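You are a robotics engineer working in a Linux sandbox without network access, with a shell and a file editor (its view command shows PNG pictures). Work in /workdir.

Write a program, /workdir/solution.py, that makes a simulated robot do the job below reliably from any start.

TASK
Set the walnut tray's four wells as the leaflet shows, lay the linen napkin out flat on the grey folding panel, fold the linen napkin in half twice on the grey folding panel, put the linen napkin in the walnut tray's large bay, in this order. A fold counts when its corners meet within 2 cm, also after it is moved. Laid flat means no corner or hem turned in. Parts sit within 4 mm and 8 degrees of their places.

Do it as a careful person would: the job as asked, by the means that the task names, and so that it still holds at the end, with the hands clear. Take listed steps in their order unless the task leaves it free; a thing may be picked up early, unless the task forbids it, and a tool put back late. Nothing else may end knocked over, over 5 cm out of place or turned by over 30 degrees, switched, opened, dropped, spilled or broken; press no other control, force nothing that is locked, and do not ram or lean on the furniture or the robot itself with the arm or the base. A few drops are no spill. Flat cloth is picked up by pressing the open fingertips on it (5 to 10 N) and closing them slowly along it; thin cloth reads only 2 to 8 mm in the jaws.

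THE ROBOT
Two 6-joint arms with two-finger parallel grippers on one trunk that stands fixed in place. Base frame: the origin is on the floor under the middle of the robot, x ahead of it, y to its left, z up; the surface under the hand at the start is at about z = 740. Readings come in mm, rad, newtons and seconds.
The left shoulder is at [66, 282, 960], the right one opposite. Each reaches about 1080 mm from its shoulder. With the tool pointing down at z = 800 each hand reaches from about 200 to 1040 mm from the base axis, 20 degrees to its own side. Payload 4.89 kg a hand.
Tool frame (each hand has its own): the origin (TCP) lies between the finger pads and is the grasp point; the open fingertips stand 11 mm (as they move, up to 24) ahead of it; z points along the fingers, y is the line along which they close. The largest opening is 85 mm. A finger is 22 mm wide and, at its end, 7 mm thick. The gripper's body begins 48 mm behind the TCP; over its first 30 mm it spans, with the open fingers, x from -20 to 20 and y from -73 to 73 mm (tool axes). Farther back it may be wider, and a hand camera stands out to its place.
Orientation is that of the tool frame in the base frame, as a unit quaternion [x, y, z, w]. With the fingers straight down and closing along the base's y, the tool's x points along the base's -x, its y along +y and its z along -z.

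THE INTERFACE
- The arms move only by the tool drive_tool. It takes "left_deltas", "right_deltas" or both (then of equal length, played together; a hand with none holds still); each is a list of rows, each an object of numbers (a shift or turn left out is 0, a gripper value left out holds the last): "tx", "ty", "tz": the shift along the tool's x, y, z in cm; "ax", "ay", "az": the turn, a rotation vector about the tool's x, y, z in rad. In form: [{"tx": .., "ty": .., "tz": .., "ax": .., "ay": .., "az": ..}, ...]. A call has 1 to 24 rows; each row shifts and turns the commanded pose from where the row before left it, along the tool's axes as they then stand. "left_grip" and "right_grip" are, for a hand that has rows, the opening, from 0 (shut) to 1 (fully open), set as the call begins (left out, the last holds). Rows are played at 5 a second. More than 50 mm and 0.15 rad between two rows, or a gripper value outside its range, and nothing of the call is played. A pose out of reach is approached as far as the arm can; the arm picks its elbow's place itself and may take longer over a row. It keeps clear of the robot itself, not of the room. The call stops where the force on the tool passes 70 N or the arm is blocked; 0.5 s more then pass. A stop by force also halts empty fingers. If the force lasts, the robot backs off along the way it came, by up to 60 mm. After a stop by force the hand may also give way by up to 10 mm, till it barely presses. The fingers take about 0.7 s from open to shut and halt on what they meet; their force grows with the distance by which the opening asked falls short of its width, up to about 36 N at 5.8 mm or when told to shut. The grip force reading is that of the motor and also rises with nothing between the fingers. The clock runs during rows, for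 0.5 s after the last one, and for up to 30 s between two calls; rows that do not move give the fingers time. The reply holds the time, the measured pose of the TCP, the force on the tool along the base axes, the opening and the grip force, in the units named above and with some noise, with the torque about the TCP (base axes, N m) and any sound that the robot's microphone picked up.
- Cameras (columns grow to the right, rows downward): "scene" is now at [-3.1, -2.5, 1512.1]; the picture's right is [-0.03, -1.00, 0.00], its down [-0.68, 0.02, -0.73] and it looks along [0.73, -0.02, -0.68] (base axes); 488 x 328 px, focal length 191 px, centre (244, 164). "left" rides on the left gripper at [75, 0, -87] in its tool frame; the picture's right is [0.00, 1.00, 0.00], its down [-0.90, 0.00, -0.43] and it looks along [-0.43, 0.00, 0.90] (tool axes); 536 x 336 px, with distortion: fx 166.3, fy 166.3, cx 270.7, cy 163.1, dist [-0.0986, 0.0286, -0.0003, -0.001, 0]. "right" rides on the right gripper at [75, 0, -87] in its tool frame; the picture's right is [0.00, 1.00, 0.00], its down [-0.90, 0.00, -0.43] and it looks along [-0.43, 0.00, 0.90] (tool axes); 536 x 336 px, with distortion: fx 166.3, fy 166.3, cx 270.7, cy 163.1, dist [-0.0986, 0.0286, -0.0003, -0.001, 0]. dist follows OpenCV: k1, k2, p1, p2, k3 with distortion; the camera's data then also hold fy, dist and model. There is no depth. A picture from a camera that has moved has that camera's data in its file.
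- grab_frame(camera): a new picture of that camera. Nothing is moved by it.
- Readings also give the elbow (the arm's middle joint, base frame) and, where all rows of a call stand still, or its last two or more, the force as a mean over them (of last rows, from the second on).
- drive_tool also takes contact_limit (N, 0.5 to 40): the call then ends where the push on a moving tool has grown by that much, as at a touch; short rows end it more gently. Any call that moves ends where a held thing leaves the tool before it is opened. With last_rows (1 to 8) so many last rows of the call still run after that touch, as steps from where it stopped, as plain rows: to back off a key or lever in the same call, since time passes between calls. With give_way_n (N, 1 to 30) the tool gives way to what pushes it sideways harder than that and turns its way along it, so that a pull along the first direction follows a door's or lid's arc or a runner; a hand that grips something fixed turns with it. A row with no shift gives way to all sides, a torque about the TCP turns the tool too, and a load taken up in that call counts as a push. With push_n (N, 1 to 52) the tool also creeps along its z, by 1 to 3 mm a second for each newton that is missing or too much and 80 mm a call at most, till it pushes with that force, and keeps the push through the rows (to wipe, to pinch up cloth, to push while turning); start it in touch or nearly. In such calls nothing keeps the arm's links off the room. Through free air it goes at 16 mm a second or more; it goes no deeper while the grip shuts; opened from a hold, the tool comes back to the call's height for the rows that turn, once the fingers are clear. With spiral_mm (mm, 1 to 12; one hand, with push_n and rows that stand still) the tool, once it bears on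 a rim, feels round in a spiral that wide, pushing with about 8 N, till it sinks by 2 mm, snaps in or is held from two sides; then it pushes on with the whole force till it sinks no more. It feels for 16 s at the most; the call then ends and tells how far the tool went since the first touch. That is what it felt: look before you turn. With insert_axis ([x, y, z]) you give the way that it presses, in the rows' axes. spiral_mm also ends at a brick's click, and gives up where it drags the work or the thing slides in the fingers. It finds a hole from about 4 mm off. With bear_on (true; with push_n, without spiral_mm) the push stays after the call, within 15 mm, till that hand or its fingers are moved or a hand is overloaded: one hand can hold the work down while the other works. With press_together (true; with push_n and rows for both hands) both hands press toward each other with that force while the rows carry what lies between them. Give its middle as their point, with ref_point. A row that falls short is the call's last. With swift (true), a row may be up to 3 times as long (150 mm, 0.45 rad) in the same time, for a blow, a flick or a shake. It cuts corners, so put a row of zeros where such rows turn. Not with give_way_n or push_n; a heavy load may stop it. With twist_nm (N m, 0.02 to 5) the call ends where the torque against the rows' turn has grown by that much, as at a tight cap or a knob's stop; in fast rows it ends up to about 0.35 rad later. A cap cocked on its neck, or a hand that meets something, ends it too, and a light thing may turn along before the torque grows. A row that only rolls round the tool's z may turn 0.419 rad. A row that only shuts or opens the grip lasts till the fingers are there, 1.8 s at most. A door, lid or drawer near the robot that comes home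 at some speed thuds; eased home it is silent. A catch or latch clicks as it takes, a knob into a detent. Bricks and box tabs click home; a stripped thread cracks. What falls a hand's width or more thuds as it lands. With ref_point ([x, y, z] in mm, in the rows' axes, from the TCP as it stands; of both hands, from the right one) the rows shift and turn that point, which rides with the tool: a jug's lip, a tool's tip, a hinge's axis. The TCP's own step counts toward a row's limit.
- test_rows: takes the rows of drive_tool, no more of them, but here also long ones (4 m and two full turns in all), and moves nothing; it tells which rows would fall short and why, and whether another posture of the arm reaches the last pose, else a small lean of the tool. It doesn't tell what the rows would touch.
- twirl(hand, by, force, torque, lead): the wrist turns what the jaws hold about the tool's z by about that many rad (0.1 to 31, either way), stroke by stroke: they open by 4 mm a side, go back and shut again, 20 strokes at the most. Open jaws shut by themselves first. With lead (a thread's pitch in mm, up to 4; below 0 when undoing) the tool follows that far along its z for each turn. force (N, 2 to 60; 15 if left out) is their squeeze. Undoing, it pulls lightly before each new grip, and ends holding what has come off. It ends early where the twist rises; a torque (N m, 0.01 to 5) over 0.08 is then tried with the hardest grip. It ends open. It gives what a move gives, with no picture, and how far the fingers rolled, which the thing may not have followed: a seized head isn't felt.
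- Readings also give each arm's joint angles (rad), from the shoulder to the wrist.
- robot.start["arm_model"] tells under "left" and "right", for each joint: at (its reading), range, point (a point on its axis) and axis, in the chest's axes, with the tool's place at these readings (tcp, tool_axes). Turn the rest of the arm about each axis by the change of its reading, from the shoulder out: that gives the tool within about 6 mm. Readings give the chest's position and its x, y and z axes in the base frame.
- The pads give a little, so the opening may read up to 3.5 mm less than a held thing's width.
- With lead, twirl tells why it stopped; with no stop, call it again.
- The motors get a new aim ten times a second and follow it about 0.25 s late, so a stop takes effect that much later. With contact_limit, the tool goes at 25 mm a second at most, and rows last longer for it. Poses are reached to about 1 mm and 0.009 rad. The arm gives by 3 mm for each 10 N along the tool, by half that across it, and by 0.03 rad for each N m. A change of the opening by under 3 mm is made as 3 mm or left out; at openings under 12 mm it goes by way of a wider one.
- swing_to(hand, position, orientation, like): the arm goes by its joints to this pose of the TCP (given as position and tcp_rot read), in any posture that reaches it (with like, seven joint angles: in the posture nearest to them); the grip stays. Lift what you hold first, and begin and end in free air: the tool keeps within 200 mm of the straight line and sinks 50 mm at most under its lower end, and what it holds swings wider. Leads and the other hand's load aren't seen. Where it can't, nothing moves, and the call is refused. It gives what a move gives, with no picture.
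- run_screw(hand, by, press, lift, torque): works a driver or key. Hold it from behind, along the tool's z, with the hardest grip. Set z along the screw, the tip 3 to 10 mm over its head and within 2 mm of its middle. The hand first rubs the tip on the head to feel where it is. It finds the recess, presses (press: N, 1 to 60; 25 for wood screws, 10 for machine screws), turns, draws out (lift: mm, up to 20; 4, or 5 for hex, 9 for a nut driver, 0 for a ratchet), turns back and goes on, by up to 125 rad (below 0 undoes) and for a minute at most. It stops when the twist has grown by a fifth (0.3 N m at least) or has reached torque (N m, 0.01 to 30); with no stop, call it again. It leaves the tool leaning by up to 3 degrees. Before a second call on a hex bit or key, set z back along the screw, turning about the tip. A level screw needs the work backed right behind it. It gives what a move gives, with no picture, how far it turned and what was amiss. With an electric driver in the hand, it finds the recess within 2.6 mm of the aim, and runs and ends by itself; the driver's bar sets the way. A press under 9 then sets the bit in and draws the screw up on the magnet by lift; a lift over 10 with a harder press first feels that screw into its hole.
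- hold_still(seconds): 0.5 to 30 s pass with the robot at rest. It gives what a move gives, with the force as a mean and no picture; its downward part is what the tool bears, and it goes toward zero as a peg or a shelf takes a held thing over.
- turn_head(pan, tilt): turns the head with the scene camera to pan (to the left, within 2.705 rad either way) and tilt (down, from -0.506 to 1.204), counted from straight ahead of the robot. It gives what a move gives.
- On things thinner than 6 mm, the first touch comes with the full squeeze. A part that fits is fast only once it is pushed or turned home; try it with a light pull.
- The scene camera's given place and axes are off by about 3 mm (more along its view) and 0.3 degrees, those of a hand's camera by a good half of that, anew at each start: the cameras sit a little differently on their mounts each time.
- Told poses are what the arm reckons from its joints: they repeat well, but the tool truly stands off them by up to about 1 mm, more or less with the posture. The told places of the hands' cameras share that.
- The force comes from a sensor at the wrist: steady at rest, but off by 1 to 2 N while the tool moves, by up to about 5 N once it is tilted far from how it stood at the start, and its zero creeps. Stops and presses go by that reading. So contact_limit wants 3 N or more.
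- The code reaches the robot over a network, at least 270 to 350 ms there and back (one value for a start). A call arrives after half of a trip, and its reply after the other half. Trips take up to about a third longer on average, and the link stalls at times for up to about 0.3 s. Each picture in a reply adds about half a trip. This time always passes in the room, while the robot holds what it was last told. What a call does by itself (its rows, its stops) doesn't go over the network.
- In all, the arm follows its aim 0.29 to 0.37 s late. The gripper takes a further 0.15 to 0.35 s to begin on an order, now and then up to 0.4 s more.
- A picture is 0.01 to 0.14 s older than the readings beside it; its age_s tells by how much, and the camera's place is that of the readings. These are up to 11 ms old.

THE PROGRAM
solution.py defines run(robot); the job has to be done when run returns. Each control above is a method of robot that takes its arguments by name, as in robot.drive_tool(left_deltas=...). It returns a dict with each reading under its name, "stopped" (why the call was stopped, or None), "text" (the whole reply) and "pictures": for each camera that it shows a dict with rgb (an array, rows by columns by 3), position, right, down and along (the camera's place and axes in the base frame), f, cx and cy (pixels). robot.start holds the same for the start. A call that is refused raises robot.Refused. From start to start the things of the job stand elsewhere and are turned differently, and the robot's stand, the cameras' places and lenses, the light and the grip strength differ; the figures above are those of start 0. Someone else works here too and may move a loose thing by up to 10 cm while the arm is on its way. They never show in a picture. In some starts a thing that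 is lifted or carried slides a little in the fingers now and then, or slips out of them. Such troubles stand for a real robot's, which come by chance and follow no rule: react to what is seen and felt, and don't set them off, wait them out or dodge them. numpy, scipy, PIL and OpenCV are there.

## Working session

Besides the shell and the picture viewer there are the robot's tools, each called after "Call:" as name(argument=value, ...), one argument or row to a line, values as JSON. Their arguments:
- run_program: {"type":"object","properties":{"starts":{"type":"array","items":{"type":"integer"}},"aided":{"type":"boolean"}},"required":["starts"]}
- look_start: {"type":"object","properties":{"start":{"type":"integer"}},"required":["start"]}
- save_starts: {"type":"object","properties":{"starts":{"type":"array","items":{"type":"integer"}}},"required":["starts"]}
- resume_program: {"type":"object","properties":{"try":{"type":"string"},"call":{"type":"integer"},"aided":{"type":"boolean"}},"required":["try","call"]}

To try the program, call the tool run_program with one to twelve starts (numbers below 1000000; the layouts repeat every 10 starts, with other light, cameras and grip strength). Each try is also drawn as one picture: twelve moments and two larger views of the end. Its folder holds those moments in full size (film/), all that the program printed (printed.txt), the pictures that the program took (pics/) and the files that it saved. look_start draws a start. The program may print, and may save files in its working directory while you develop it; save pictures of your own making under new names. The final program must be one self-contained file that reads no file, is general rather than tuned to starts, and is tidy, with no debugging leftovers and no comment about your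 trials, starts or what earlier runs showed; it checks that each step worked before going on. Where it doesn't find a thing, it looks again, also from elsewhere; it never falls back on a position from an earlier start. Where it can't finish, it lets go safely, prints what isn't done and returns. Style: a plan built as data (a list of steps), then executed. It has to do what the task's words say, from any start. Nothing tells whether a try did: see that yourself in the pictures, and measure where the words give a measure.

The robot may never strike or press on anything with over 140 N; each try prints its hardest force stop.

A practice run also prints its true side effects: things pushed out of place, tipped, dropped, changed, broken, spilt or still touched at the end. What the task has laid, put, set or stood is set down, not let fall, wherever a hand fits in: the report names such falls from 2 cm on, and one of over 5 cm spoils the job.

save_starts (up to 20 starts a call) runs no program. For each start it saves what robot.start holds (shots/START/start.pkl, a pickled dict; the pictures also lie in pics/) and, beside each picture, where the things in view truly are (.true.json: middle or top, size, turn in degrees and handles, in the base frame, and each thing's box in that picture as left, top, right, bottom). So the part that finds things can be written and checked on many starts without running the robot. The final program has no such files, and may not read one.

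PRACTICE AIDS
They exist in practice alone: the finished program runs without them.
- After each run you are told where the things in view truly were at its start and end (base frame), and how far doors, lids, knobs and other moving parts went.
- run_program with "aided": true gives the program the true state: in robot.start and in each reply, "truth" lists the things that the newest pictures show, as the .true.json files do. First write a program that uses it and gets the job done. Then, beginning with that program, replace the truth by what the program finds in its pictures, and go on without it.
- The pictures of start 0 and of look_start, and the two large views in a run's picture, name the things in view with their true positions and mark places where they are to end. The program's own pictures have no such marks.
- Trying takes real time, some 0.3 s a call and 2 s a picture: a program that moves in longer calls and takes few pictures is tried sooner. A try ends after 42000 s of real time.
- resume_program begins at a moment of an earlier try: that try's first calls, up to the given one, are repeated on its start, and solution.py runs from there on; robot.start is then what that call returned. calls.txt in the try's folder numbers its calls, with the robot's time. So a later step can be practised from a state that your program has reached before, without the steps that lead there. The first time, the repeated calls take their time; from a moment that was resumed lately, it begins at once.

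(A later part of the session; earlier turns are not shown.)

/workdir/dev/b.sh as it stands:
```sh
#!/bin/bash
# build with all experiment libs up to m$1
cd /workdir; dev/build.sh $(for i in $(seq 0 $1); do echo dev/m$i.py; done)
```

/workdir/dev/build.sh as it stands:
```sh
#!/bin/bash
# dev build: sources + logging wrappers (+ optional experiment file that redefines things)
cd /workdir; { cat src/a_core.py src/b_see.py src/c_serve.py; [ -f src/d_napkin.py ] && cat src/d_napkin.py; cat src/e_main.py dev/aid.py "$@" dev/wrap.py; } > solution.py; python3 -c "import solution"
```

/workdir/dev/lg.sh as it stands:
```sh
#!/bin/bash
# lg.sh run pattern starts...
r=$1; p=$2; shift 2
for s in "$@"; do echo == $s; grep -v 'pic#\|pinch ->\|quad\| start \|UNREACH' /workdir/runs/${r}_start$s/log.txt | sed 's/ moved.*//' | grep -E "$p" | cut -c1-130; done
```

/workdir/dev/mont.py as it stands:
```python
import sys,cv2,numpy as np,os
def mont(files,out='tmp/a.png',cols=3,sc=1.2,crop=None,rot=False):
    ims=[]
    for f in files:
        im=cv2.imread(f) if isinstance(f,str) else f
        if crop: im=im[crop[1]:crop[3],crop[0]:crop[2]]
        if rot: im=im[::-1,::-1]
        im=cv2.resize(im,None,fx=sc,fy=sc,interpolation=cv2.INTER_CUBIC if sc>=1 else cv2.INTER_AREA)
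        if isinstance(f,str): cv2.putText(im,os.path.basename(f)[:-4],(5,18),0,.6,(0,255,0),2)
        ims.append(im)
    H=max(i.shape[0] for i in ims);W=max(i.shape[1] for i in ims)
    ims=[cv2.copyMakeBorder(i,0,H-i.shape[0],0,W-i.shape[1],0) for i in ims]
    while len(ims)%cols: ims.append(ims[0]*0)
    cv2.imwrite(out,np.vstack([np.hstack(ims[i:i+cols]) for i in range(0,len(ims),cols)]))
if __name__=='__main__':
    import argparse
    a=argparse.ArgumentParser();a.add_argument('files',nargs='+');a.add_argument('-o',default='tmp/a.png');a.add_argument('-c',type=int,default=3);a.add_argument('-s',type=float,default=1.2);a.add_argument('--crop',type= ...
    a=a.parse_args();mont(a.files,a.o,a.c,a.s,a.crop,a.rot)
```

Call:
run_program(
  starts=[420,424,430,434,440,444,450,454,460,464,470,474],
  aided=true,
)

```text
start 420: the program ran to its end; ended at 256 s after 134 calls; force stops 0; side effects: none; picture: runs/031_start420/film.png
truly, at the start (base frame, mm): walnut tray middle [814.0, -429.0, 748.0], turned 92.0 degrees; espresso tumbler middle [742.0, 311.0, 773.0], turned -92.0 degrees; mousse glass middle [641.0, 291.0, 771.0], turned -137.0 degrees; fluted cake middle [738.0, 148.0, 765.0], turned -48.0 degrees; pistachio macaron middle [805.0, 165.0, 756.0], turned -179.0 degrees; raspberry macaron middle [764.0, 431.0, 751.0], turned -95.0 degrees; linen napkin middle [1008.0, 349.0, 749.0], its own corners [[986.0, 214.0, 741.0], [872.0, 244.0, 742.0], [1000.0, 499.0, 777.0], [1082.0, 463.0, 741.0]], 45% lying open; grey folding panel top [830.0, -100.0, 740.0], turned 0.0 degrees; walnut tray's large bay top [776.0, -431.0, 747.0], turned 92.0 degrees; slate platter middle [730.0, 215.0, 742.0], turned -90.0 degrees
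truly, at the end (base frame, mm): walnut tray middle [814.0, -429.0, 748.0], turned 92.0 degrees; espresso tumbler middle [742.0, 311.0, 773.0], turned -92.0 degrees; mousse glass middle [641.0, 291.0, 771.0], turned -137.0 degrees; fluted cake middle [738.0, 148.0, 765.0], turned -48.0 degrees; pistachio macaron middle [805.0, 165.0, 756.0], turned -179.0 degrees; raspberry macaron middle [764.0, 431.0, 751.0], turned -95.0 degrees; linen napkin middle [782.0, -427.0, 751.0], its own corners [[715.0, -506.0, 748.0], [708.0, -501.0, 754.0], [701.0, -501.0, 755.0], [705.0, -493.0, 748.0]], 26% lying open; grey folding panel top [830.0, -100.0, 740.0], turned 0.0 degrees; walnut tray's large bay top [776.0, -431.0, 747.0], turned 92.0 degrees; slate platter middle [730.0, 215.0, 742.0], turned -90.0 degrees; leaflet middle [1143.0, -233.0, 873.0], turned -97.0 degrees

start 424: the program ran to its end; ended at 263 s after 133 calls; force stops 0; side effects: none; picture: runs/031_start424/film.png
truly, at the start (base frame, mm): walnut tray middle [831.0, -428.0, 748.0], turned 103.0 degrees; espresso tumbler middle [789.0, 310.0, 773.0], turned 23.0 degrees; mousse glass middle [645.0, 137.0, 771.0], turned 39.0 degrees; fluted cake middle [797.0, 220.0, 765.0], turned 148.0 degrees; pistachio macaron middle [643.0, 223.0, 756.0], turned 111.0 degrees; raspberry macaron middle [724.0, 409.0, 751.0], turned 125.0 degrees; linen napkin middle [983.0, 324.0, 749.0], its own corners [[999.0, 182.0, 741.0], [868.0, 201.0, 742.0], [905.0, 474.0, 741.0], [1053.0, 450.0, 741.0]], 48% lying open; grey folding panel top [830.0, -100.0, 740.0], turned 0.0 degrees; walnut tray's large bay top [794.0, -437.0, 747.0], turned 103.0 degrees; slate platter middle [716.0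, 220.0, 742.0], turned -95.0 degrees
truly, at the end (base frame, mm): walnut tray middle [831.0, -428.0, 748.0], turned 103.0 degrees; espresso tumbler middle [789.0, 310.0, 773.0], turned 23.0 degrees; mousse glass middle [645.0, 137.0, 771.0], turned 39.0 degrees; fluted cake middle [797.0, 220.0, 765.0], turned 148.0 degrees; pistachio macaron middle [643.0, 223.0, 756.0], turned 111.0 degrees; raspberry macaron middle [724.0, 409.0, 751.0], turned 125.0 degrees; linen napkin middle [799.0, -432.0, 751.0], its own corners [[750.0, -537.0, 748.0], [745.0, -508.0, 754.0], [741.0, -511.0, 755.0], [718.0, -511.0, 748.0]], 29% lying open; grey folding panel top [830.0, -100.0, 740.0], turned 0.0 degrees; walnut tray's large bay top [794.0, -437.0, 747.0], turned 103.0 degrees; slate platter middle [716.0, 220.0, 742.0], turned -95.0 degrees; leaflet middle [1145.0, -243.0, 873.0], turned -85.0 degrees

start 430: the program ran to its end; ended at 290 s after 158 calls; force stops 0; side effects: none; picture: runs/031_start430/film.png
truly, at the start (base frame, mm): walnut tray middle [814.0, -429.0, 748.0], turned 92.0 degrees; espresso tumbler middle [742.0, 311.0, 773.0], turned -92.0 degrees; mousse glass middle [641.0, 291.0, 771.0], turned -137.0 degrees; fluted cake middle [738.0, 148.0, 765.0], turned -48.0 degrees; pistachio macaron middle [805.0, 165.0, 756.0], turned -179.0 degrees; raspberry macaron middle [764.0, 431.0, 751.0], turned -95.0 degrees; linen napkin middle [1008.0, 349.0, 749.0], its own corners [[986.0, 214.0, 741.0], [872.0, 244.0, 742.0], [1000.0, 499.0, 777.0], [1082.0, 463.0, 741.0]], 45% lying open; grey folding panel top [830.0, -100.0, 740.0], turned 0.0 degrees; walnut tray's large bay top [776.0, -431.0, 747.0], turned 92.0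 degrees; slate platter middle [730.0, 215.0, 742.0], turned -90.0 degrees
truly, at the end (base frame, mm): walnut tray middle [814.0, -429.0, 748.0], turned 92.0 degrees; espresso tumbler middle [742.0, 311.0, 773.0], turned -92.0 degrees; mousse glass middle [641.0, 291.0, 771.0], turned -137.0 degrees; fluted cake middle [738.0, 148.0, 765.0], turned -48.0 degrees; pistachio macaron middle [805.0, 165.0, 756.0], turned -179.0 degrees; raspberry macaron middle [764.0, 431.0, 751.0], turned -95.0 degrees; linen napkin middle [782.0, -426.0, 750.0], its own corners [[713.0, -505.0, 748.0], [714.0, -507.0, 754.0], [713.0, -510.0, 753.0], [697.0, -487.0, 748.0]], 26% lying open; grey folding panel top [830.0, -100.0, 740.0], turned 0.0 degrees; walnut tray's large bay top [776.0, -431.0, 747.0], turned 92.0 degrees; slate platter middle [730.0, 215.0, 742.0], turned -90.0 degrees; leaflet middle [1143.0, -233.0, 873.0], turned -97.0 degrees

start 434: the program ran to its end; ended at 292 s after 148 calls; force stops 0; side effects: none; picture: runs/031_start434/film.png
truly, at the start (base frame, mm): walnut tray middle [831.0, -428.0, 748.0], turned 103.0 degrees; espresso tumbler middle [789.0, 310.0, 773.0], turned 23.0 degrees; mousse glass middle [645.0, 137.0, 771.0], turned 39.0 degrees; fluted cake middle [797.0, 220.0, 765.0], turned 148.0 degrees; pistachio macaron middle [643.0, 223.0, 756.0], turned 111.0 degrees; raspberry macaron middle [724.0, 409.0, 751.0], turned 125.0 degrees; linen napkin middle [983.0, 324.0, 749.0], its own corners [[999.0, 182.0, 741.0], [868.0, 201.0, 742.0], [905.0, 474.0, 741.0], [1053.0, 450.0, 741.0]], 48% lying open; grey folding panel top [830.0, -100.0, 740.0], turned 0.0 degrees; walnut tray's large bay top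 [794.0, -437.0, 747.0], turned 103.0 degrees; slate platter middle [716.0, 220.0, 742.0], turned -95.0 degrees
truly, at the end (base frame, mm): walnut tray middle [831.0, -428.0, 748.0], turned 103.0 degrees; espresso tumbler middle [794.0, 316.0, 773.0], turned 21.0 degrees; mousse glass middle [658.0, 109.0, 761.0], turned -5.0 degrees; fluted cake middle [799.0, 226.0, 765.0], turned 147.0 degrees; pistachio macaron middle [645.0, 233.0, 756.0], turned 109.0 degrees; raspberry macaron middle [724.0, 409.0, 751.0], turned 125.0 degrees; linen napkin middle [797.0, -441.0, 750.0], its own corners [[888.0, -489.0, 748.0], [885.0, -495.0, 756.0], [886.0, -500.0, 757.0], [874.0, -509.0, 748.0]], 26% lying open; grey folding panel top [830.0, -100.0, 740.0], turned 0.0 degrees; walnut tray's large bay top [794.0, -437.0, 747.0], turned 103.0 degrees; slate platter middle [718.0, 229.0, 742.0], turned -96.0 degrees; leaflet middle [1145.0, -243.0, 873.0], turned -85.0 degrees

start 440: the program ran to its end; ended at 290 s after 149 calls; force stops 0; side effects: none; picture: runs/031_start440/film.png
truly, at the start (base frame, mm): walnut tray middle [814.0, -429.0, 748.0], turned 92.0 degrees; espresso tumbler middle [742.0, 311.0, 773.0], turned -92.0 degrees; mousse glass middle [641.0, 291.0, 771.0], turned -137.0 degrees; fluted cake middle [738.0, 148.0, 765.0], turned -48.0 degrees; pistachio macaron middle [805.0, 165.0, 756.0], turned -179.0 degrees; raspberry macaron middle [764.0, 431.0, 751.0], turned -95.0 degrees; linen napkin middle [1008.0, 349.0, 749.0], its own corners [[986.0, 214.0, 741.0], [872.0, 244.0, 742.0], [1000.0, 499.0, 777.0], [1082.0, 463.0, 741.0]], 45% lying open; grey folding panel top [830.0, -100.0, 740.0], turned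 0.0 degrees; walnut tray's large bay top [776.0, -431.0, 747.0], turned 92.0 degrees; slate platter middle [730.0, 215.0, 742.0], turned -90.0 degrees
truly, at the end (base frame, mm): walnut tray middle [814.0, -429.0, 748.0], turned 92.0 degrees; espresso tumbler middle [742.0, 311.0, 773.0], turned -92.0 degrees; mousse glass middle [641.0, 291.0, 771.0], turned -137.0 degrees; fluted cake middle [738.0, 148.0, 765.0], turned -48.0 degrees; pistachio macaron middle [805.0, 165.0, 756.0], turned -179.0 degrees; raspberry macaron middle [764.0, 431.0, 751.0], turned -95.0 degrees; linen napkin middle [774.0, -421.0, 752.0], its own corners [[713.0, -507.0, 748.0], [713.0, -501.0, 753.0], [706.0, -501.0, 755.0], [690.0, -490.0, 748.0]], 26% lying open; grey folding panel top [830.0, -100.0, 740.0], turned 0.0 degrees; walnut tray's large bay top [776.0, -431.0, 747.0], turned 92.0 degrees; slate platter middle [730.0, 215.0, 742.0], turned -90.0 degrees; leaflet middle [1143.0, -233.0, 873.0], turned -97.0 degrees

start 444: the program ran to its end; ended at 105 s after 52 calls; force stops 1, the hardest at 99 N; side effects: gourmand mousse is still touched; picture: runs/031_start444/film.png
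truly, at the start (base frame, mm): walnut tray middle [831.0, -428.0, 748.0], turned 103.0 degrees; espresso tumbler middle [789.0, 310.0, 773.0], turned 23.0 degrees; mousse glass middle [645.0, 137.0, 771.0], turned 39.0 degrees; fluted cake middle [797.0, 220.0, 765.0], turned 148.0 degrees; pistachio macaron middle [643.0, 223.0, 756.0], turned 111.0 degrees; raspberry macaron middle [724.0, 409.0, 751.0], turned 125.0 degrees; linen napkin middle [983.0, 324.0, 749.0], its own corners [[999.0, 182.0, 741.0], [868.0, 201.0, 742.0], [905.0, 474.0, 741.0], [1053.0, 450.0, 741.0]], 48% lying open; grey folding panel top [830.0, -100.0, 740.0], turned 0.0 degrees; walnut tray's large bay top [794.0, -437.0, 747.0], turned 103.0 degrees; slate platter middle [716.0, 220.0, 742.0], turned -95.0 degrees
truly, at the end (base frame, mm): walnut tray middle [831.0, -428.0, 748.0], turned 103.0 degrees; espresso tumbler middle [789.0, 310.0, 773.0], turned 23.0 degrees; mousse glass middle [645.0, 135.0, 771.0], turned 38.0 degrees; fluted cake middle [797.0, 220.0, 765.0], turned 148.0 degrees; pistachio macaron middle [643.0, 223.0, 756.0], turned 111.0 degrees; raspberry macaron middle [724.0, 409.0, 751.0], turned 125.0 degrees; linen napkin middle [783.0, -86.0, 741.0], its own corners [[937.0, -246.0, 747.0], [636.0, -237.0, 744.0], [636.0, 72.0, 743.0], [935.0, 62.0, 741.0]], 97% lying open; grey folding panel top [830.0, -100.0, 740.0], turned 0.0 degrees; walnut tray's large bay top [794.0, -437.0, 747.0], turned 103.0 degrees; slate platter middle [716.0, 220.0, 742.0], turned -95.0 degrees; leaflet middle [1145.0, -243.0, 873.0], turned -85.0 degrees
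rip=6,clear=790); rig.follow([{h:raised(p,5) for h,p in P.items()}],step=8); rig.stay(HANDS,int(5*secs),push_n=F)
    ~~~~~~~~~~^^^^^^^^^^^^^^^^^^^^^^^^^^^^^^^^^^^^^^^^^^^^^^^^^^^^^^^^
  File "solution.py", line 219, in travel
    raise Trouble(f"the arm was stopped on its way: {stop}")
<run_path>.Trouble: the arm was stopped on its way: stopped in row 8 (left hand): the force on the tool passed its limit at 99 N (the readings are from after the stop); the commanded pose is now the measured one

start 450: the program ran to its end; ended at 265 s after 135 calls; force stops 0; side effects: none; picture: runs/031_start450/film.png
truly, at the start (base frame, mm): walnut tray middle [814.0, -429.0, 748.0], turned 92.0 degrees; espresso tumbler middle [742.0, 311.0, 773.0], turned -92.0 degrees; mousse glass middle [641.0, 291.0, 771.0], turned -137.0 degrees; fluted cake middle [738.0, 148.0, 765.0], turned -48.0 degrees; pistachio macaron middle [805.0, 165.0, 756.0], turned -179.0 degrees; raspberry macaron middle [764.0, 431.0, 751.0], turned -95.0 degrees; linen napkin middle [1008.0, 349.0, 749.0], its own corners [[986.0, 214.0, 741.0], [872.0, 244.0, 742.0], [1000.0, 499.0, 777.0], [1082.0, 463.0, 741.0]], 45% lying open; grey folding panel top [830.0, -100.0, 740.0], turned 0.0 degrees; walnut tray's large bay top [776.0, -431.0, 747.0], turned 92.0 degrees; slate platter middle [730.0, 215.0, 742.0], turned -90.0 degrees
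truly, at the end (base frame, mm): walnut tray middle [814.0, -429.0, 748.0], turned 92.0 degrees; espresso tumbler middle [742.0, 311.0, 773.0], turned -92.0 degrees; mousse glass middle [641.0, 291.0, 771.0], turned -137.0 degrees; fluted cake middle [738.0, 148.0, 765.0], turned -48.0 degrees; pistachio macaron middle [805.0, 165.0, 756.0], turned -179.0 degrees; raspberry macaron middle [764.0, 431.0, 751.0], turned -95.0 degrees; linen napkin middle [780.0, -426.0, 751.0], its own corners [[706.0, -505.0, 748.0], [709.0, -499.0, 753.0], [700.0, -499.0, 756.0], [703.0, -494.0, 749.0]], 26% lying open; grey folding panel top [830.0, -100.0, 740.0], turned 0.0 degrees; walnut tray's large bay top [776.0, -431.0, 747.0], turned 92.0 degrees; slate platter middle [730.0, 215.0, 742.0], turned -90.0 degrees; leaflet middle [1143.0, -233.0, 873.0], turned -97.0 degrees

start 454: the program ran to its end; ended at 271 s after 133 calls; force stops 0; side effects: none; picture: runs/031_start454/film.png
truly, at the start (base frame, mm): walnut tray middle [831.0, -428.0, 748.0], turned 103.0 degrees; espresso tumbler middle [789.0, 310.0, 773.0], turned 23.0 degrees; mousse glass middle [645.0, 137.0, 771.0], turned 39.0 degrees; fluted cake middle [797.0, 220.0, 765.0], turned 148.0 degrees; pistachio macaron middle [643.0, 223.0, 756.0], turned 111.0 degrees; raspberry macaron middle [724.0, 409.0, 751.0], turned 125.0 degrees; linen napkin middle [983.0, 324.0, 749.0], its own corners [[999.0, 182.0, 741.0], [868.0, 201.0, 742.0], [905.0, 474.0, 741.0], [1053.0, 450.0, 741.0]], 48% lying open; grey folding panel top [830.0, -100.0, 740.0], turned 0.0 degrees; walnut tray's large bay top [794.0, -437.0, 747.0], turned 103.0 degrees
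truly, at the end (base frame, mm): walnut tray middle [831.0, -428.0, 748.0], turned 103.0 degrees; espresso tumbler middle [789.0, 310.0, 773.0], turned 23.0 degrees; mousse glass middle [645.0, 137.0, 771.0], turned 39.0 degrees; fluted cake middle [797.0, 220.0, 765.0], turned 148.0 degrees; pistachio macaron middle [643.0, 223.0, 756.0], turned 111.0 degrees; raspberry macaron middle [724.0, 409.0, 751.0], turned 125.0 degrees; linen napkin middle [797.0, -439.0, 752.0], its own corners [[892.0, -482.0, 748.0], [880.0, -493.0, 751.0], [881.0, -501.0, 758.0], [874.0, -506.0, 748.0]], 26% lying open; grey folding panel top [830.0, -100.0, 740.0], turned 0.0 degrees; walnut tray's large bay top [794.0, -437.0, 747.0], turned 103.0 degrees; slate platter middle [716.0, 220.0, 742.0], turned -95.0 degrees; leaflet middle [1145.0, -243.0, 873.0], turned -85.0 degrees

start 460: the program ran to its end; ended at 286 s after 157 calls; force stops 0; side effects: none; picture: runs/031_start460/film.png
truly, at the start (base frame, mm): walnut tray middle [814.0, -429.0, 748.0], turned 92.0 degrees; espresso tumbler middle [742.0, 311.0, 773.0], turned -92.0 degrees; mousse glass middle [641.0, 291.0, 771.0], turned -137.0 degrees; fluted cake middle [738.0, 148.0, 765.0], turned -48.0 degrees; pistachio macaron middle [805.0, 165.0, 756.0], turned -179.0 degrees; raspberry macaron middle [764.0, 431.0, 751.0], turned -95.0 degrees; linen napkin middle [1008.0, 349.0, 749.0], its own corners [[986.0, 214.0, 741.0], [872.0, 244.0, 742.0], [1000.0, 499.0, 777.0], [1082.0, 463.0, 741.0]], 45% lying open; grey folding panel top [830.0, -100.0, 740.0], turned 0.0 degrees; walnut tray's large bay top [776.0, -431.0, 747.0], turned 92.0 degrees; slate platter middle [730.0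, 215.0, 742.0], turned -90.0 degrees
truly, at the end (base frame, mm): walnut tray middle [814.0, -429.0, 748.0], turned 92.0 degrees; espresso tumbler middle [742.0, 311.0, 773.0], turned -92.0 degrees; mousse glass middle [641.0, 291.0, 771.0], turned -137.0 degrees; fluted cake middle [738.0, 148.0, 765.0], turned -48.0 degrees; pistachio macaron middle [805.0, 165.0, 756.0], turned -179.0 degrees; raspberry macaron middle [764.0, 431.0, 751.0], turned -95.0 degrees; linen napkin middle [779.0, -425.0, 751.0], its own corners [[713.0, -509.0, 748.0], [712.0, -505.0, 754.0], [710.0, -506.0, 753.0], [693.0, -489.0, 748.0]], 27% lying open; grey folding panel top [830.0, -100.0, 740.0], turned 0.0 degrees; walnut tray's large bay top [776.0, -431.0, 747.0], turned 92.0 degrees; slate platter middle [730.0, 215.0, 742.0], turned -90.0 degrees; leaflet middle [1143.0, -233.0, 873.0], turned -97.0 degrees

start 464: the program ran to its end; ended at 106 s after 52 calls; force stops 1, the hardest at 128 N; side effects: gourmand mousse is still touched; picture: runs/031_start464/film.png
truly, at the start (base frame, mm): walnut tray middle [831.0, -428.0, 748.0], turned 103.0 degrees; espresso tumbler middle [789.0, 310.0, 773.0], turned 23.0 degrees; mousse glass middle [645.0, 137.0, 771.0], turned 39.0 degrees; fluted cake middle [797.0, 220.0, 765.0], turned 148.0 degrees; pistachio macaron middle [643.0, 223.0, 756.0], turned 111.0 degrees; raspberry macaron middle [724.0, 409.0, 751.0], turned 125.0 degrees; linen napkin middle [983.0, 324.0, 749.0], its own corners [[999.0, 182.0, 741.0], [868.0, 201.0, 742.0], [905.0, 474.0, 741.0], [1053.0, 450.0, 741.0]], 48% lying open; grey folding panel top [830.0, -100.0, 740.0], turned 0.0 degrees; walnut tray's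 large bay top [794.0, -437.0, 747.0], turned 103.0 degrees; slate platter middle [716.0, 220.0, 742.0], turned -95.0 degrees
truly, at the end (base frame, mm): walnut tray middle [831.0, -428.0, 748.0], turned 103.0 degrees; espresso tumbler middle [789.0, 310.0, 773.0], turned 23.0 degrees; mousse glass middle [645.0, 134.0, 771.0], turned 38.0 degrees; fluted cake middle [797.0, 220.0, 765.0], turned 148.0 degrees; pistachio macaron middle [643.0, 223.0, 756.0], turned 111.0 degrees; raspberry macaron middle [724.0, 409.0, 751.0], turned 125.0 degrees; linen napkin middle [782.0, -82.0, 741.0], its own corners [[936.0, -242.0, 747.0], [637.0, -233.0, 742.0], [633.0, 76.0, 741.0], [934.0, 65.0, 741.0]], 96% lying open; grey folding panel top [830.0, -100.0, 740.0], turned 0.0 degrees; walnut tray's large bay top [794.0, -437.0, 747.0], turned 103.0 degrees; slate platter middle [716.0, 220.0, 742.0], turned -95.0 degrees; leaflet middle [1145.0, -243.0, 873.0], turned -85.0 degrees
ip=6,clear=790); rig.follow([{h:raised(p,5) for h,p in P.items()}],step=8); rig.stay(HANDS,int(5*secs),push_n=F)
    ~~~~~~~~~~^^^^^^^^^^^^^^^^^^^^^^^^^^^^^^^^^^^^^^^^^^^^^^^^^^^^^^^^
  File "solution.py", line 219, in travel
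    raise Trouble(f"the arm was stopped on its way: {stop}")
<run_path>.Trouble: the arm was stopped on its way: stopped in row 8 (left hand): the force on the tool passed its limit at 128 N (the readings are from after the stop); the commanded pose is now the measured one

start 470: the program ran to its end; ended at 283 s after 149 calls; force stops 0; side effects: none; picture: runs/031_start470/film.png
truly, at the start (base frame, mm): walnut tray middle [814.0, -429.0, 748.0], turned 92.0 degrees; espresso tumbler middle [742.0, 311.0, 773.0], turned -92.0 degrees; mousse glass middle [641.0, 291.0, 771.0], turned -137.0 degrees; fluted cake middle [738.0, 148.0, 765.0], turned -48.0 degrees; pistachio macaron middle [805.0, 165.0, 756.0], turned -179.0 degrees; raspberry macaron middle [764.0, 431.0, 751.0], turned -95.0 degrees; linen napkin middle [1008.0, 349.0, 749.0], its own corners [[986.0, 214.0, 741.0], [872.0, 244.0, 742.0], [1000.0, 499.0, 777.0], [1082.0, 463.0, 741.0]], 45% lying open; grey folding panel top [830.0, -100.0, 740.0], turned 0.0 degrees; walnut tray's large bay top [776.0, -431.0, 747.0], turned 92.0 degrees; slate platter middle [730.0, 215.0, 742.0], turned -90.0 degrees
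truly, at the end (base frame, mm): walnut tray middle [814.0, -429.0, 748.0], turned 92.0 degrees; espresso tumbler middle [742.0, 311.0, 773.0], turned -92.0 degrees; mousse glass middle [641.0, 291.0, 771.0], turned -137.0 degrees; fluted cake middle [738.0, 148.0, 765.0], turned -48.0 degrees; pistachio macaron middle [805.0, 165.0, 756.0], turned -179.0 degrees; raspberry macaron middle [764.0, 431.0, 751.0], turned -95.0 degrees; linen napkin middle [782.0, -427.0, 751.0], its own corners [[709.0, -511.0, 748.0], [718.0, -499.0, 751.0], [704.0, -494.0, 758.0], [702.0, -499.0, 749.0]], 27% lying open; grey folding panel top [830.0, -100.0, 740.0], turned 0.0 degrees; walnut tray's large bay top [776.0, -431.0, 747.0], turned 92.0 degrees; slate platter middle [730.0, 215.0, 742.0], turned -90.0 degrees; leaflet middle [1143.0, -233.0, 873.0], turned -97.0 degrees

start 474: the program ran to its end; ended at 287 s after 147 calls; force stops 0; side effects: none; picture: runs/031_start474/film.png
truly, at the start (base frame, mm): walnut tray middle [831.0, -428.0, 748.0], turned 103.0 degrees; espresso tumbler middle [789.0, 310.0, 773.0], turned 23.0 degrees; mousse glass middle [645.0, 137.0, 771.0], turned 39.0 degrees; fluted cake middle [797.0, 220.0, 765.0], turned 148.0 degrees; pistachio macaron middle [643.0, 223.0, 756.0], turned 111.0 degrees; raspberry macaron middle [724.0, 409.0, 751.0], turned 125.0 degrees; linen napkin middle [983.0, 324.0, 749.0], its own corners [[999.0, 182.0, 741.0], [868.0, 201.0, 742.0], [905.0, 474.0, 741.0], [1053.0, 450.0, 741.0]], 48% lying open; grey folding panel top [830.0, -100.0, 740.0], turned 0.0 degrees; walnut tray's large bay top [794.0, -437.0, 747.0], turned 103.0 degrees; slate platter middle [716.0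, 220.0, 742.0], turned -95.0 degrees
truly, at the end (base frame, mm): walnut tray middle [831.0, -428.0, 748.0], turned 103.0 degrees; espresso tumbler middle [792.0, 313.0, 773.0], turned 22.0 degrees; mousse glass middle [657.0, 104.0, 761.0], turned -4.0 degrees; fluted cake middle [798.0, 223.0, 765.0], turned 147.0 degrees; pistachio macaron middle [644.0, 228.0, 756.0], turned 110.0 degrees; raspberry macaron middle [724.0, 409.0, 751.0], turned 125.0 degrees; linen napkin middle [795.0, -437.0, 752.0], its own corners [[869.0, -488.0, 747.0], [881.0, -493.0, 771.0], [880.0, -497.0, 771.0], [869.0, -504.0, 754.0]], 25% lying open; grey folding panel top [830.0, -100.0, 740.0], turned 0.0 degrees; walnut tray's large bay top [794.0, -437.0, 747.0], turned 103.0 degrees; slate platter middle [717.0, 224.0, 742.0], turned -96.0 degrees; leaflet middle [1145.0, -243.0, 873.0], turned -85.0 degrees
```

```bash
cd /workdir; dev/lg.sh 031 ' a3| a4| a5|square|b4|mid|pinch 60|FOLD|turned|slid D|edge|gripped|TRAY|STOP' 420 424 430 434 440 450 454 460 470 474 | sed 's/DABC out.side.z//; s/ dz .*drawn/ /' | cut -c1-118
```

```text
== 420
98 a3 [[936,-244,744],[634,-234,742],[632,74,741],[934,63,741]] 0.96 752.0 d [302, 308, 302, 307, 440, 422]
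98 square 17.9 10.9
116 a5 [[937,-239,744],[632,-238,742],[633,75,741],[942,69,741]] 0.98 751.0 d [305, 313, 309, 308, 437, 436]
152 b4 [[946,-132,744],[640,-129,752],[638,-129,751],[947,-127,741]] 0.50 757.0 d [306, 2, 309, 6, 308, 307]
152 mid (789.7 -132.4) (791.1 24.7) outer 792.5 inner 793.5
173 pinch 60 16 (2.7 3.2)  [[-27,2],[28,1],[28,0],[-28,2]] 769.0
197 FOLD  [[-8,4,1],[0,4,9],[5,3,12],[2,-6,1]] top 21.0 max 17 2d 14
218 turned  [[-3,8,1],[3,3,9],[6,-2,12],[-2,-5,1]] top 23.0 max 17 2d 13
223 slid  [[-4,8,-3],[3,2,3],[7,-3,6],[-3,-6,-3]] top 21.0 max 18 2d 16
226 edge 2.7
230 gripped  [[-4,9,16],[3,1,17],[8,-4,17],[-4,-4,16]] top 23.0 max 18 2d 18
255 TRAY  [[6,8,8],[1,1,14],[1,-6,15],[-7,-2,8]] top 27.0 max 16 2d 16
== 424
99 a3 [[936,-242,747],[639,-234,743],[634,75,741],[934,67,741]] 0.95 754.0 d [297, 309, 300, 309, 438, 421]
99 square 20.9 12.4
118 a5 [[935,-236,747],[633,-237,742],[634,76,741],[942,72,741]] 0.97 752.0 d [302, 313, 308, 308, 434, 437]
156 b4 [[944,-132,749],[639,-132,750],[637,-130,750],[948,-126,743]] 0.51 758.0 d [305, 3, 311, 9, 307, 309]
156 mid (791.2 -132.6) (792.5 23.6) outer 790.5 inner 794.5
177 pinch 60 16 (3.9 6.8)  [[-25,1],[28,1],[28,-1],[-25,2]] 767.0
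201 FOLD  [[-11,17,1],[-10,-5,12],[-6,-5,12],[17,-13,1]] top 19.0 max 41 2d 41
222 turned  [[5,20,1],[-11,4,12],[-8,2,12],[2,-21,1]] top 20.0 max 41 2d 41
228 slid  [[6,19,-3],[-10,4,10],[-6,1,10],[1,-20,-9]] top 18.0 max 40 2d 39
231 edge 3.1
236 gripped  [[5,19,16],[-13,3,18],[-7,0,17],[1,-19,11]] top 24.0 max 39 2d 38
262 TRAY  [[20,10,8],[-10,11,14],[-7,6,15],[-12,-16,8]] top 26.0 max 41 2d 41
== 430
96 a3 [[939,-238,744],[639,-230,742],[635,79,741],[936,70,741]] 0.97 754.0 d [300, 309, 301, 308, 439, 422]
117 a4 [[939,-238,744],[629,-231,741],[627,79,741],[936,70,741]] 0.98 746.0 d [310, 310, 309, 308, 445, 430]
117 square 14.9 9.4
133 a5 [[938,-236,744],[626,-234,741],[628,80,741],[942,74,741]] 0.98 746.0 d [312, 314, 314, 310, 443, 441]
133 square 5.2 4.6
149 a5 [[939,-234,744],[628,-232,741],[632,82,741],[945,75,741]] 0.98 746.0 d [311, 314, 313, 309, 441, 441]
185 b4 [[950,-134,745],[637,-131,746],[638,-132,745],[951,-128,742]] 0.50 750.0 d [313, 2, 313, 7, 312, 314]
185 mid (792.6 -133.3) (794.6 23.5) outer 796.5 inner 797.5
206 pinch 60 16 (2.4 3.2)  [[-28,0],[29,-2],[29,-2],[-24,3]] 769.0
230 FOLD  [[-6,3,1],[-3,10,7],[-4,12,6],[11,-14,1]] top 15.0 max 30 2d 30
251 turned  [[-2,6,1],[4,9,8],[5,11,7],[-2,-18,1]] top 15.0 max 30 2d 30
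255 slid  [[-3,6,-2],[4,9,4],[5,11,3],[-3,-18,-4]] top 15.0 max 31 2d 30
259 edge 2.7
263 gripped  [[-2,6,17],[4,8,18],[5,10,17],[-2,-17,16]] top 23.0 max 28 2d 28
288 TRAY  [[5,5,8],[7,6,14],[10,5,13],[-14,-10,8]] top 25.0 max 28 2d 28
== 434
102 a3 [[935,-243,747],[636,-232,743],[632,76,741],[934,63,741]] 0.97 753.0 d [299, 308, 302, 306, 440, 419]
123 a4 [[935,-243,747],[630,-233,742],[626,76,741],[934,63,741]] 0.97 748.0 d [305, 309, 308, 306, 444, 424]
123 square 22.5 13.3
140 a5 [[935,-240,747],[626,-239,741],[632,75,741],[942,68,741]] 0.98 747.0 d [309, 314, 310, 308, 437, 441]
178 b4 [[949,-133,749],[637,-131,749],[639,-128,748],[950,-126,743]] 0.50 753.0 d [312, 4, 311, 9, 310, 313]
178 mid (792.9 -132.9) (793.9 24.0) outer 795.5 inner 796.5
200 pinch 60 16 (2.8 3.2)  [[-26,1],[31,-2],[30,-5],[-22,4]] 770.0
227 FOLD  [[-8,7,1],[-1,5,10],[1,4,10],[6,-12,1]] top 18.0 max 24 2d 24
253 turned  [[-8,7,1],[-1,5,10],[1,5,9],[8,-11,1]] top 17.0 max 24 2d 24
258    STOP stopped in row 3 (left hand): the held thing left the tool; the commanded pose is now the 
258 slid  [[-10,7,-15],[3,5,-6],[5,6,-7],[6,-12,-19]] top 14.0 max 25 2d 25
262 edge 2.8
267 gripped  [[-10,7,-17],[2,6,-5],[4,6,-7],[6,-14,-12]] top 22.0 max 27 2d 26
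290 TRAY  [[-9,7,8],[-4,3,16],[1,3,17],[8,-11,8]] top 32.0 max 24 2d 24
== 440
97 a3 [[937,-245,743],[638,-231,741],[631,73,741],[936,61,741]] 0.95 754.0 d [299, 304, 305, 306, 441, 417]
124 a4 [[937,-245,743],[628,-234,741],[627,73,741],[936,61,741]] 0.96 752.0 d [309, 307, 309, 306, 444, 426]
124 square 18.4 11.2
142 a5 [[938,-242,744],[625,-242,741],[629,74,741],[942,67,741]] 0.98 746.0 d [313, 316, 313, 309, 442, 443]
180 b4 [[952,-132,744],[639,-132,746],[641,-133,746],[953,-125,741]] 0.50 750.0 d [313, 2, 312, 8, 311, 314]
180 mid (794.6 -132.1) (796.0 24.0) outer 798.5 inner 799.5
201 pinch 60 16 (2.4 4.0)  [[-35,-6],[27,3],[26,3],[-21,3]] 771.0
227 FOLD  [[-11,6,1],[-7,7,7],[-2,4,9],[12,-9,1]] top 24.0 max 27 2d 27
248 turned  [[-5,11,1],[0,9,8],[2,4,9],[4,-15,1]] top 24.0 max 28 2d 28
254 slid  [[-5,11,-2],[0,8,4],[2,3,5],[3,-15,-4]] top 24.0 max 27 2d 27
257 edge 3.2
263 gripped  [[-5,11,17],[-1,8,18],[1,3,18],[3,-15,16]] top 24.0 max 27 2d 27
288 TRAY  [[8,10,8],[2,10,13],[2,3,15],[-10,-13,8]] top 31.0 max 29 2d 29
== 450
103 a3 [[938,-242,744],[637,-233,743],[634,76,741],[936,66,741]] 0.96 753.0 d [301, 309, 302, 308, 440, 423]
103 square 18.0 11.0
120 a5 [[937,-238,744],[633,-236,742],[635,78,741],[943,71,741]] 0.98 751.0 d [304, 314, 308, 309, 437, 436]
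158 b4 [[946,-132,744],[639,-130,756],[641,-126,755],[946,-127,742]] 0.49 758.0 d [307, 5, 305, 5, 305, 307]
158 mid (787.2 -133.9) (790.6 23.5) outer 792.5 inner 792.5
179 pinch 60 16 (3.6 3.2)  [[-28,-1],[27,-1],[21,-2],[-29,-1]] 770.0
204 FOLD  [[-3,3,1],[-3,3,11],[2,1,13],[1,-5,1]] top 16.0 max 13 2d 9
225 turned  [[0,4,1],[-1,4,11],[2,0,13],[-3,-4,1]] top 17.0 max 14 2d 9
230 slid  [[0,5,-2],[0,4,7],[3,0,9],[-3,-4,-1]] top 15.0 max 12 2d 9
234 edge 2.8
238 gripped  [[0,5,17],[-1,4,18],[5,-3,18],[-4,-3,17]] top 22.0 max 9 2d 9
263 TRAY  [[6,3,8],[0,6,13],[0,-3,16],[-5,0,9]] top 28.0 max 12 2d 11
== 454
106 a3 [[937,-245,747],[642,-235,741],[630,72,741],[935,62,741]] 0.95 752.0 d [295, 307, 305, 307, 441, 417]
106 square 24.8 14.4
124 a5 [[937,-236,747],[638,-240,741],[639,72,741],[944,71,741]] 0.95 750.0 d [299, 312, 305, 307, 429, 436]
161 b4 [[941,-132,749],[636,-129,751],[645,-127,756],[946,-126,743]] 0.49 758.0 d [305, 10, 301, 10, 296, 310]
161 mid (790.8 -133.3) (791.3 23.7) outer 787.5 inner 792.5
182 pinch 60 16 (2.4 4.4)  [[-30,-4],[31,3],[28,-1],[-29,-2]] 766.0
208 FOLD  [[-12,12,1],[0,-1,8],[4,-1,11],[8,-11,1]] top 24.0 max 30 2d 30
232 turned  [[-12,12,1],[0,-1,8],[4,-1,11],[8,-12,1]] top 24.0 max 31 2d 31
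238 slid  [[-12,13,-11],[2,0,-8],[8,0,-7],[5,-12,-20]] top 24.0 max 32 2d 30
241 edge 2.7
246 gripped  [[-9,15,-9],[1,2,-1],[5,1,-7],[4,-15,-14]] top 25.0 max 33 2d 33
269 TRAY  [[-12,13,8],[-4,-2,11],[4,-2,18],[8,-10,8]] top 33.0 max 30 2d 30
== 460
93 a3 [[936,-243,744],[637,-234,742],[628,74,741],[935,63,741]] 0.96 753.0 d [299, 308, 307, 306, 442, 421]
112 a4 [[936,-243,744],[629,-235,741],[624,74,741],[935,63,741]] 0.97 747.0 d [307, 309, 311, 306, 445, 427]
112 square 16.3 10.2
129 a5 [[938,-241,744],[625,-241,741],[627,75,741],[941,68,741]] 0.99 746.0 d [313, 316, 314, 309, 443, 442]
129 square 6.2 5.1
145 a5 [[939,-238,744],[629,-238,741],[632,76,741],[944,70,741]] 0.98 746.0 d [310, 314, 312, 308, 439, 441]
181 b4 [[950,-131,744],[637,-131,746],[639,-131,745],[952,-125,741]] 0.50 750.0 d [313, 2, 313, 7, 311, 315]
181 mid (792.5 -132.6) (794.1 23.8) outer 796.5 inner 798.5
202 pinch 60 16 (4.2 3.0)  [[-27,0],[28,1],[27,0],[-22,6]] 767.0
226 FOLD  [[-8,6,1],[-4,7,8],[-3,7,8],[12,-13,1]] top 14.0 max 28 2d 28
246 turned  [[-2,10,1],[2,8,8],[3,8,7],[0,-17,1]] top 15.0 max 27 2d 27
251 slid  [[-3,9,-3],[2,7,5],[3,7,4],[-1,-17,-5]] top 15.0 max 26 2d 26
254 edge 3.0
260 gripped  [[-2,10,16],[2,7,17],[3,7,17],[0,-17,15]] top 20.0 max 27 2d 27
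285 TRAY  [[8,7,8],[4,7,14],[5,5,13],[-13,-12,8]] top 27.0 max 28 2d 28
== 470
100 a3 [[933,-253,743],[633,-236,743],[630,66,741],[936,52,741]] 0.95 754.0 d [300, 302, 306, 305, 440, 418]
127 a4 [[933,-253,743],[625,-240,741],[626,66,741],[936,52,741]] 0.96 751.0 d [308, 306, 310, 305, 443, 427]
127 square 17.5 10.7
144 a5 [[935,-254,743],[622,-252,741],[629,64,741],[940,55,741]] 0.98 746.0 d [313, 316, 311, 309, 441, 442]
181 b4 [[953,-132,744],[640,-133,747],[640,-132,745],[953,-125,741]] 0.50 750.0 d [313, 2, 313, 8, 313, 313]
181 mid (794.5 -132.4) (795.9 24.5) outer 799.5 inner 799.5
197 pinch 60 16 (10.4 3.2)  [[-32,-6],[27,-2],[27,-2],[-31,-5]] 766.0
223 FOLD  [[-4,8,1],[-12,3,5],[2,-4,12],[3,-3,1]] top 15.0 max 17 2d 16
244 turned  [[3,8,1],[-5,10,5],[-2,-4,12],[0,-4,1]] top 15.0 max 17 2d 15
249 slid  [[3,8,-2],[-5,10,3],[-2,-4,9],[0,-4,-1]] top 15.0 max 17 2d 15
253 edge 3.2
257 gripped  [[2,9,16],[-6,9,18],[-2,-6,18],[-1,-3,17]] top 23.0 max 16 2d 16
282 TRAY  [[10,4,8],[-2,13,11],[-7,-1,18],[-2,-3,9]] top 26.0 max 20 2d 18
== 474
99 a3 [[936,-247,747],[636,-234,742],[630,72,741],[935,59,741]] 0.96 752.0 d [300, 306, 305, 306, 442, 419]
126 a4 [[936,-247,747],[628,-237,742],[627,72,741],[935,59,741]] 0.97 747.0 d [308, 309, 308, 306, 444, 426]
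126 square 21.5 12.7
144 a5 [[936,-243,747],[626,-241,741],[634,73,741],[944,65,741]] 0.97 747.0 d [310, 314, 310, 308, 437, 441]
182 b4 [[952,-132,749],[640,-133,746],[642,-131,745],[953,-126,742]] 0.50 751.0 d [312, 3, 311, 9, 310, 313]
182 mid (796.3 -132.9) (797.2 23.6) outer 798.5 inner 799.5
203 pinch 60 16 (2.9 4.8)  [[-28,0],[33,-2],[33,-5],[-24,3]] 768.0
227 FOLD  [[-7,5,1],[0,8,10],[1,7,7],[6,-12,1]] top 16.0 max 23 2d 21
249 turned  [[-6,5,1],[0,8,9],[1,7,7],[6,-12,1]] top 15.0 max 22 2d 21
254 slid  [[-8,5,-17],[3,8,-8],[4,7,-10],[3,-13,-21]] top 14.0 max 25 2d 21
258 edge 2.9
262 gripped  [[-7,5,-15],[3,10,-6],[4,9,-8],[4,-13,-12]] top 21.0 max 24 2d 23
285 TRAY  [[-9,-2,7],[-1,9,31],[2,7,31],[7,-5,14]] top 32.0 max 28 2d 16
```

```bash
cd /workdir && python3 dev/mont.py runs/031_start{420,424,430,434,440,450,454,460,470,474}/v_c4_top.png runs/031_start{420,424,430,434,440,450,454,460,470,474}/v_d4_top.png -c 5 -s 0.85
```

```text
(no output)
```

View /workdir/tmp/a.png

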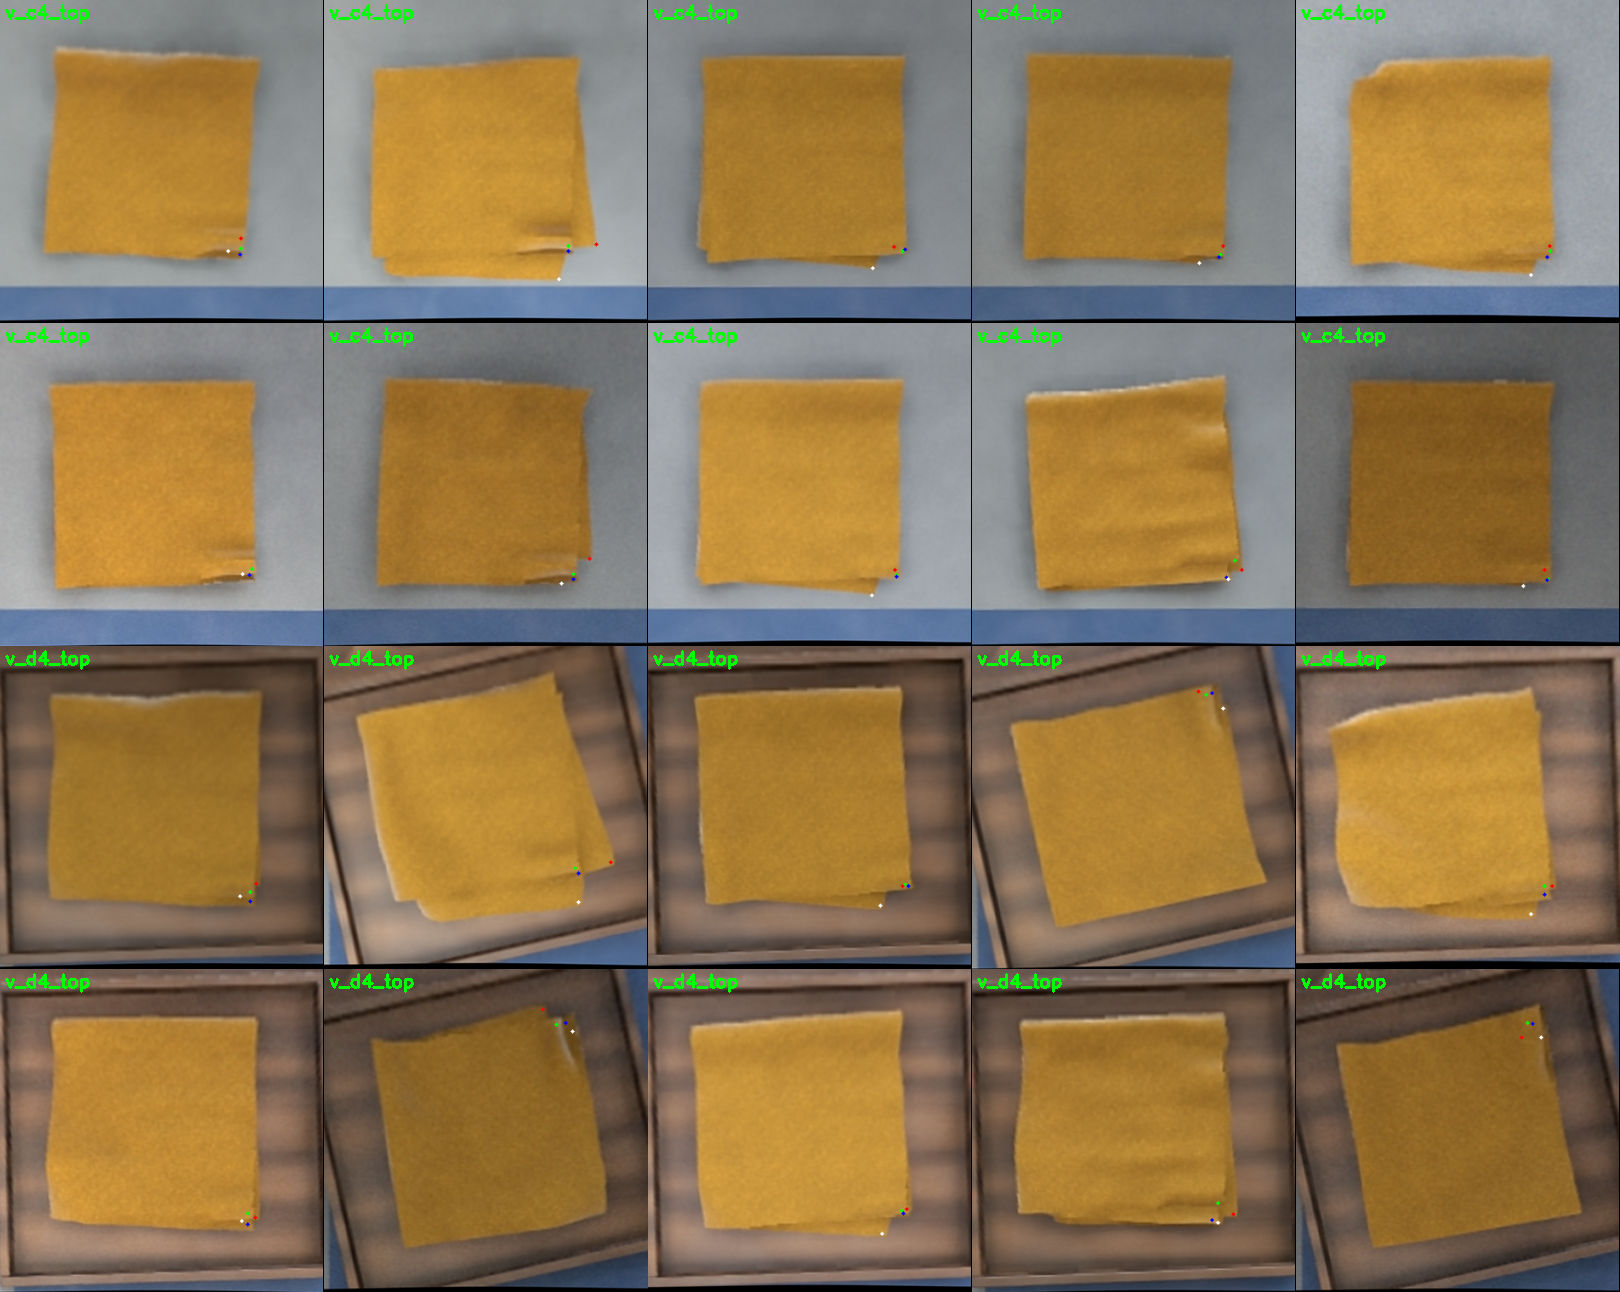

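```bash
cd /workdir && for s in 420 450 470 430 434 440 460 474 424 454; do echo -n "$s "; grep -h 'hang DABC' runs/031_start$s/log.txt | head -1 | cut -c1-110; done; python3 dev/mont.py runs/031_start{420,450,470,430,460,434}/v_c0_right.png -c 3 -s 2.6 --crop 168 60 368 230
```

```text
420 181 hang DABC out/side/z [[-7,7,33],[10,-2,37],[15,-3,32],[-7,-3,29]] top 185.0 max 24 2d 24
450 188 hang DABC out/side/z [[-7,3,31],[12,4,38],[14,2,34],[-6,-5,30]] top 188.0 max 22 2d 21
470 206 hang DABC out/side/z [[-10,8,35],[19,3,53],[16,-6,34],[-7,-2,33]] top 184.0 max 34 2d 30
430 214 hang DABC out/side/z [[-5,3,31],[14,10,37],[10,12,36],[-5,-14,19]] top 188.0 max 36 2d 31
434 209 hang DABC out/side/z [[-8,7,35],[23,6,33],[14,6,30],[-5,-12,22]] top 187.0 max 35 2d 33
440 210 hang DABC out/side/z [[-6,5,30],[13,7,34],[16,3,29],[-9,-8,15]] top 186.0 max 33 2d 27
460 211 hang DABC out/side/z [[-5,4,31],[16,9,37],[12,9,36],[-6,-14,18]] top 187.0 max 37 2d 32
474 212 hang DABC out/side/z [[-8,5,34],[16,8,33],[14,6,32],[-5,-11,24]] top 187.0 max 30 2d 28
424 186 hang DABC out/side/z [[-6,17,30],[16,-3,35],[15,-3,31],[-9,-13,8]] top 184.0 max 38 2d 30
454 191 hang DABC out/side/z [[-4,13,44],[5,-1,37],[10,-1,32],[-7,-11,23]] top 184.0 max 32 2d 24
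```

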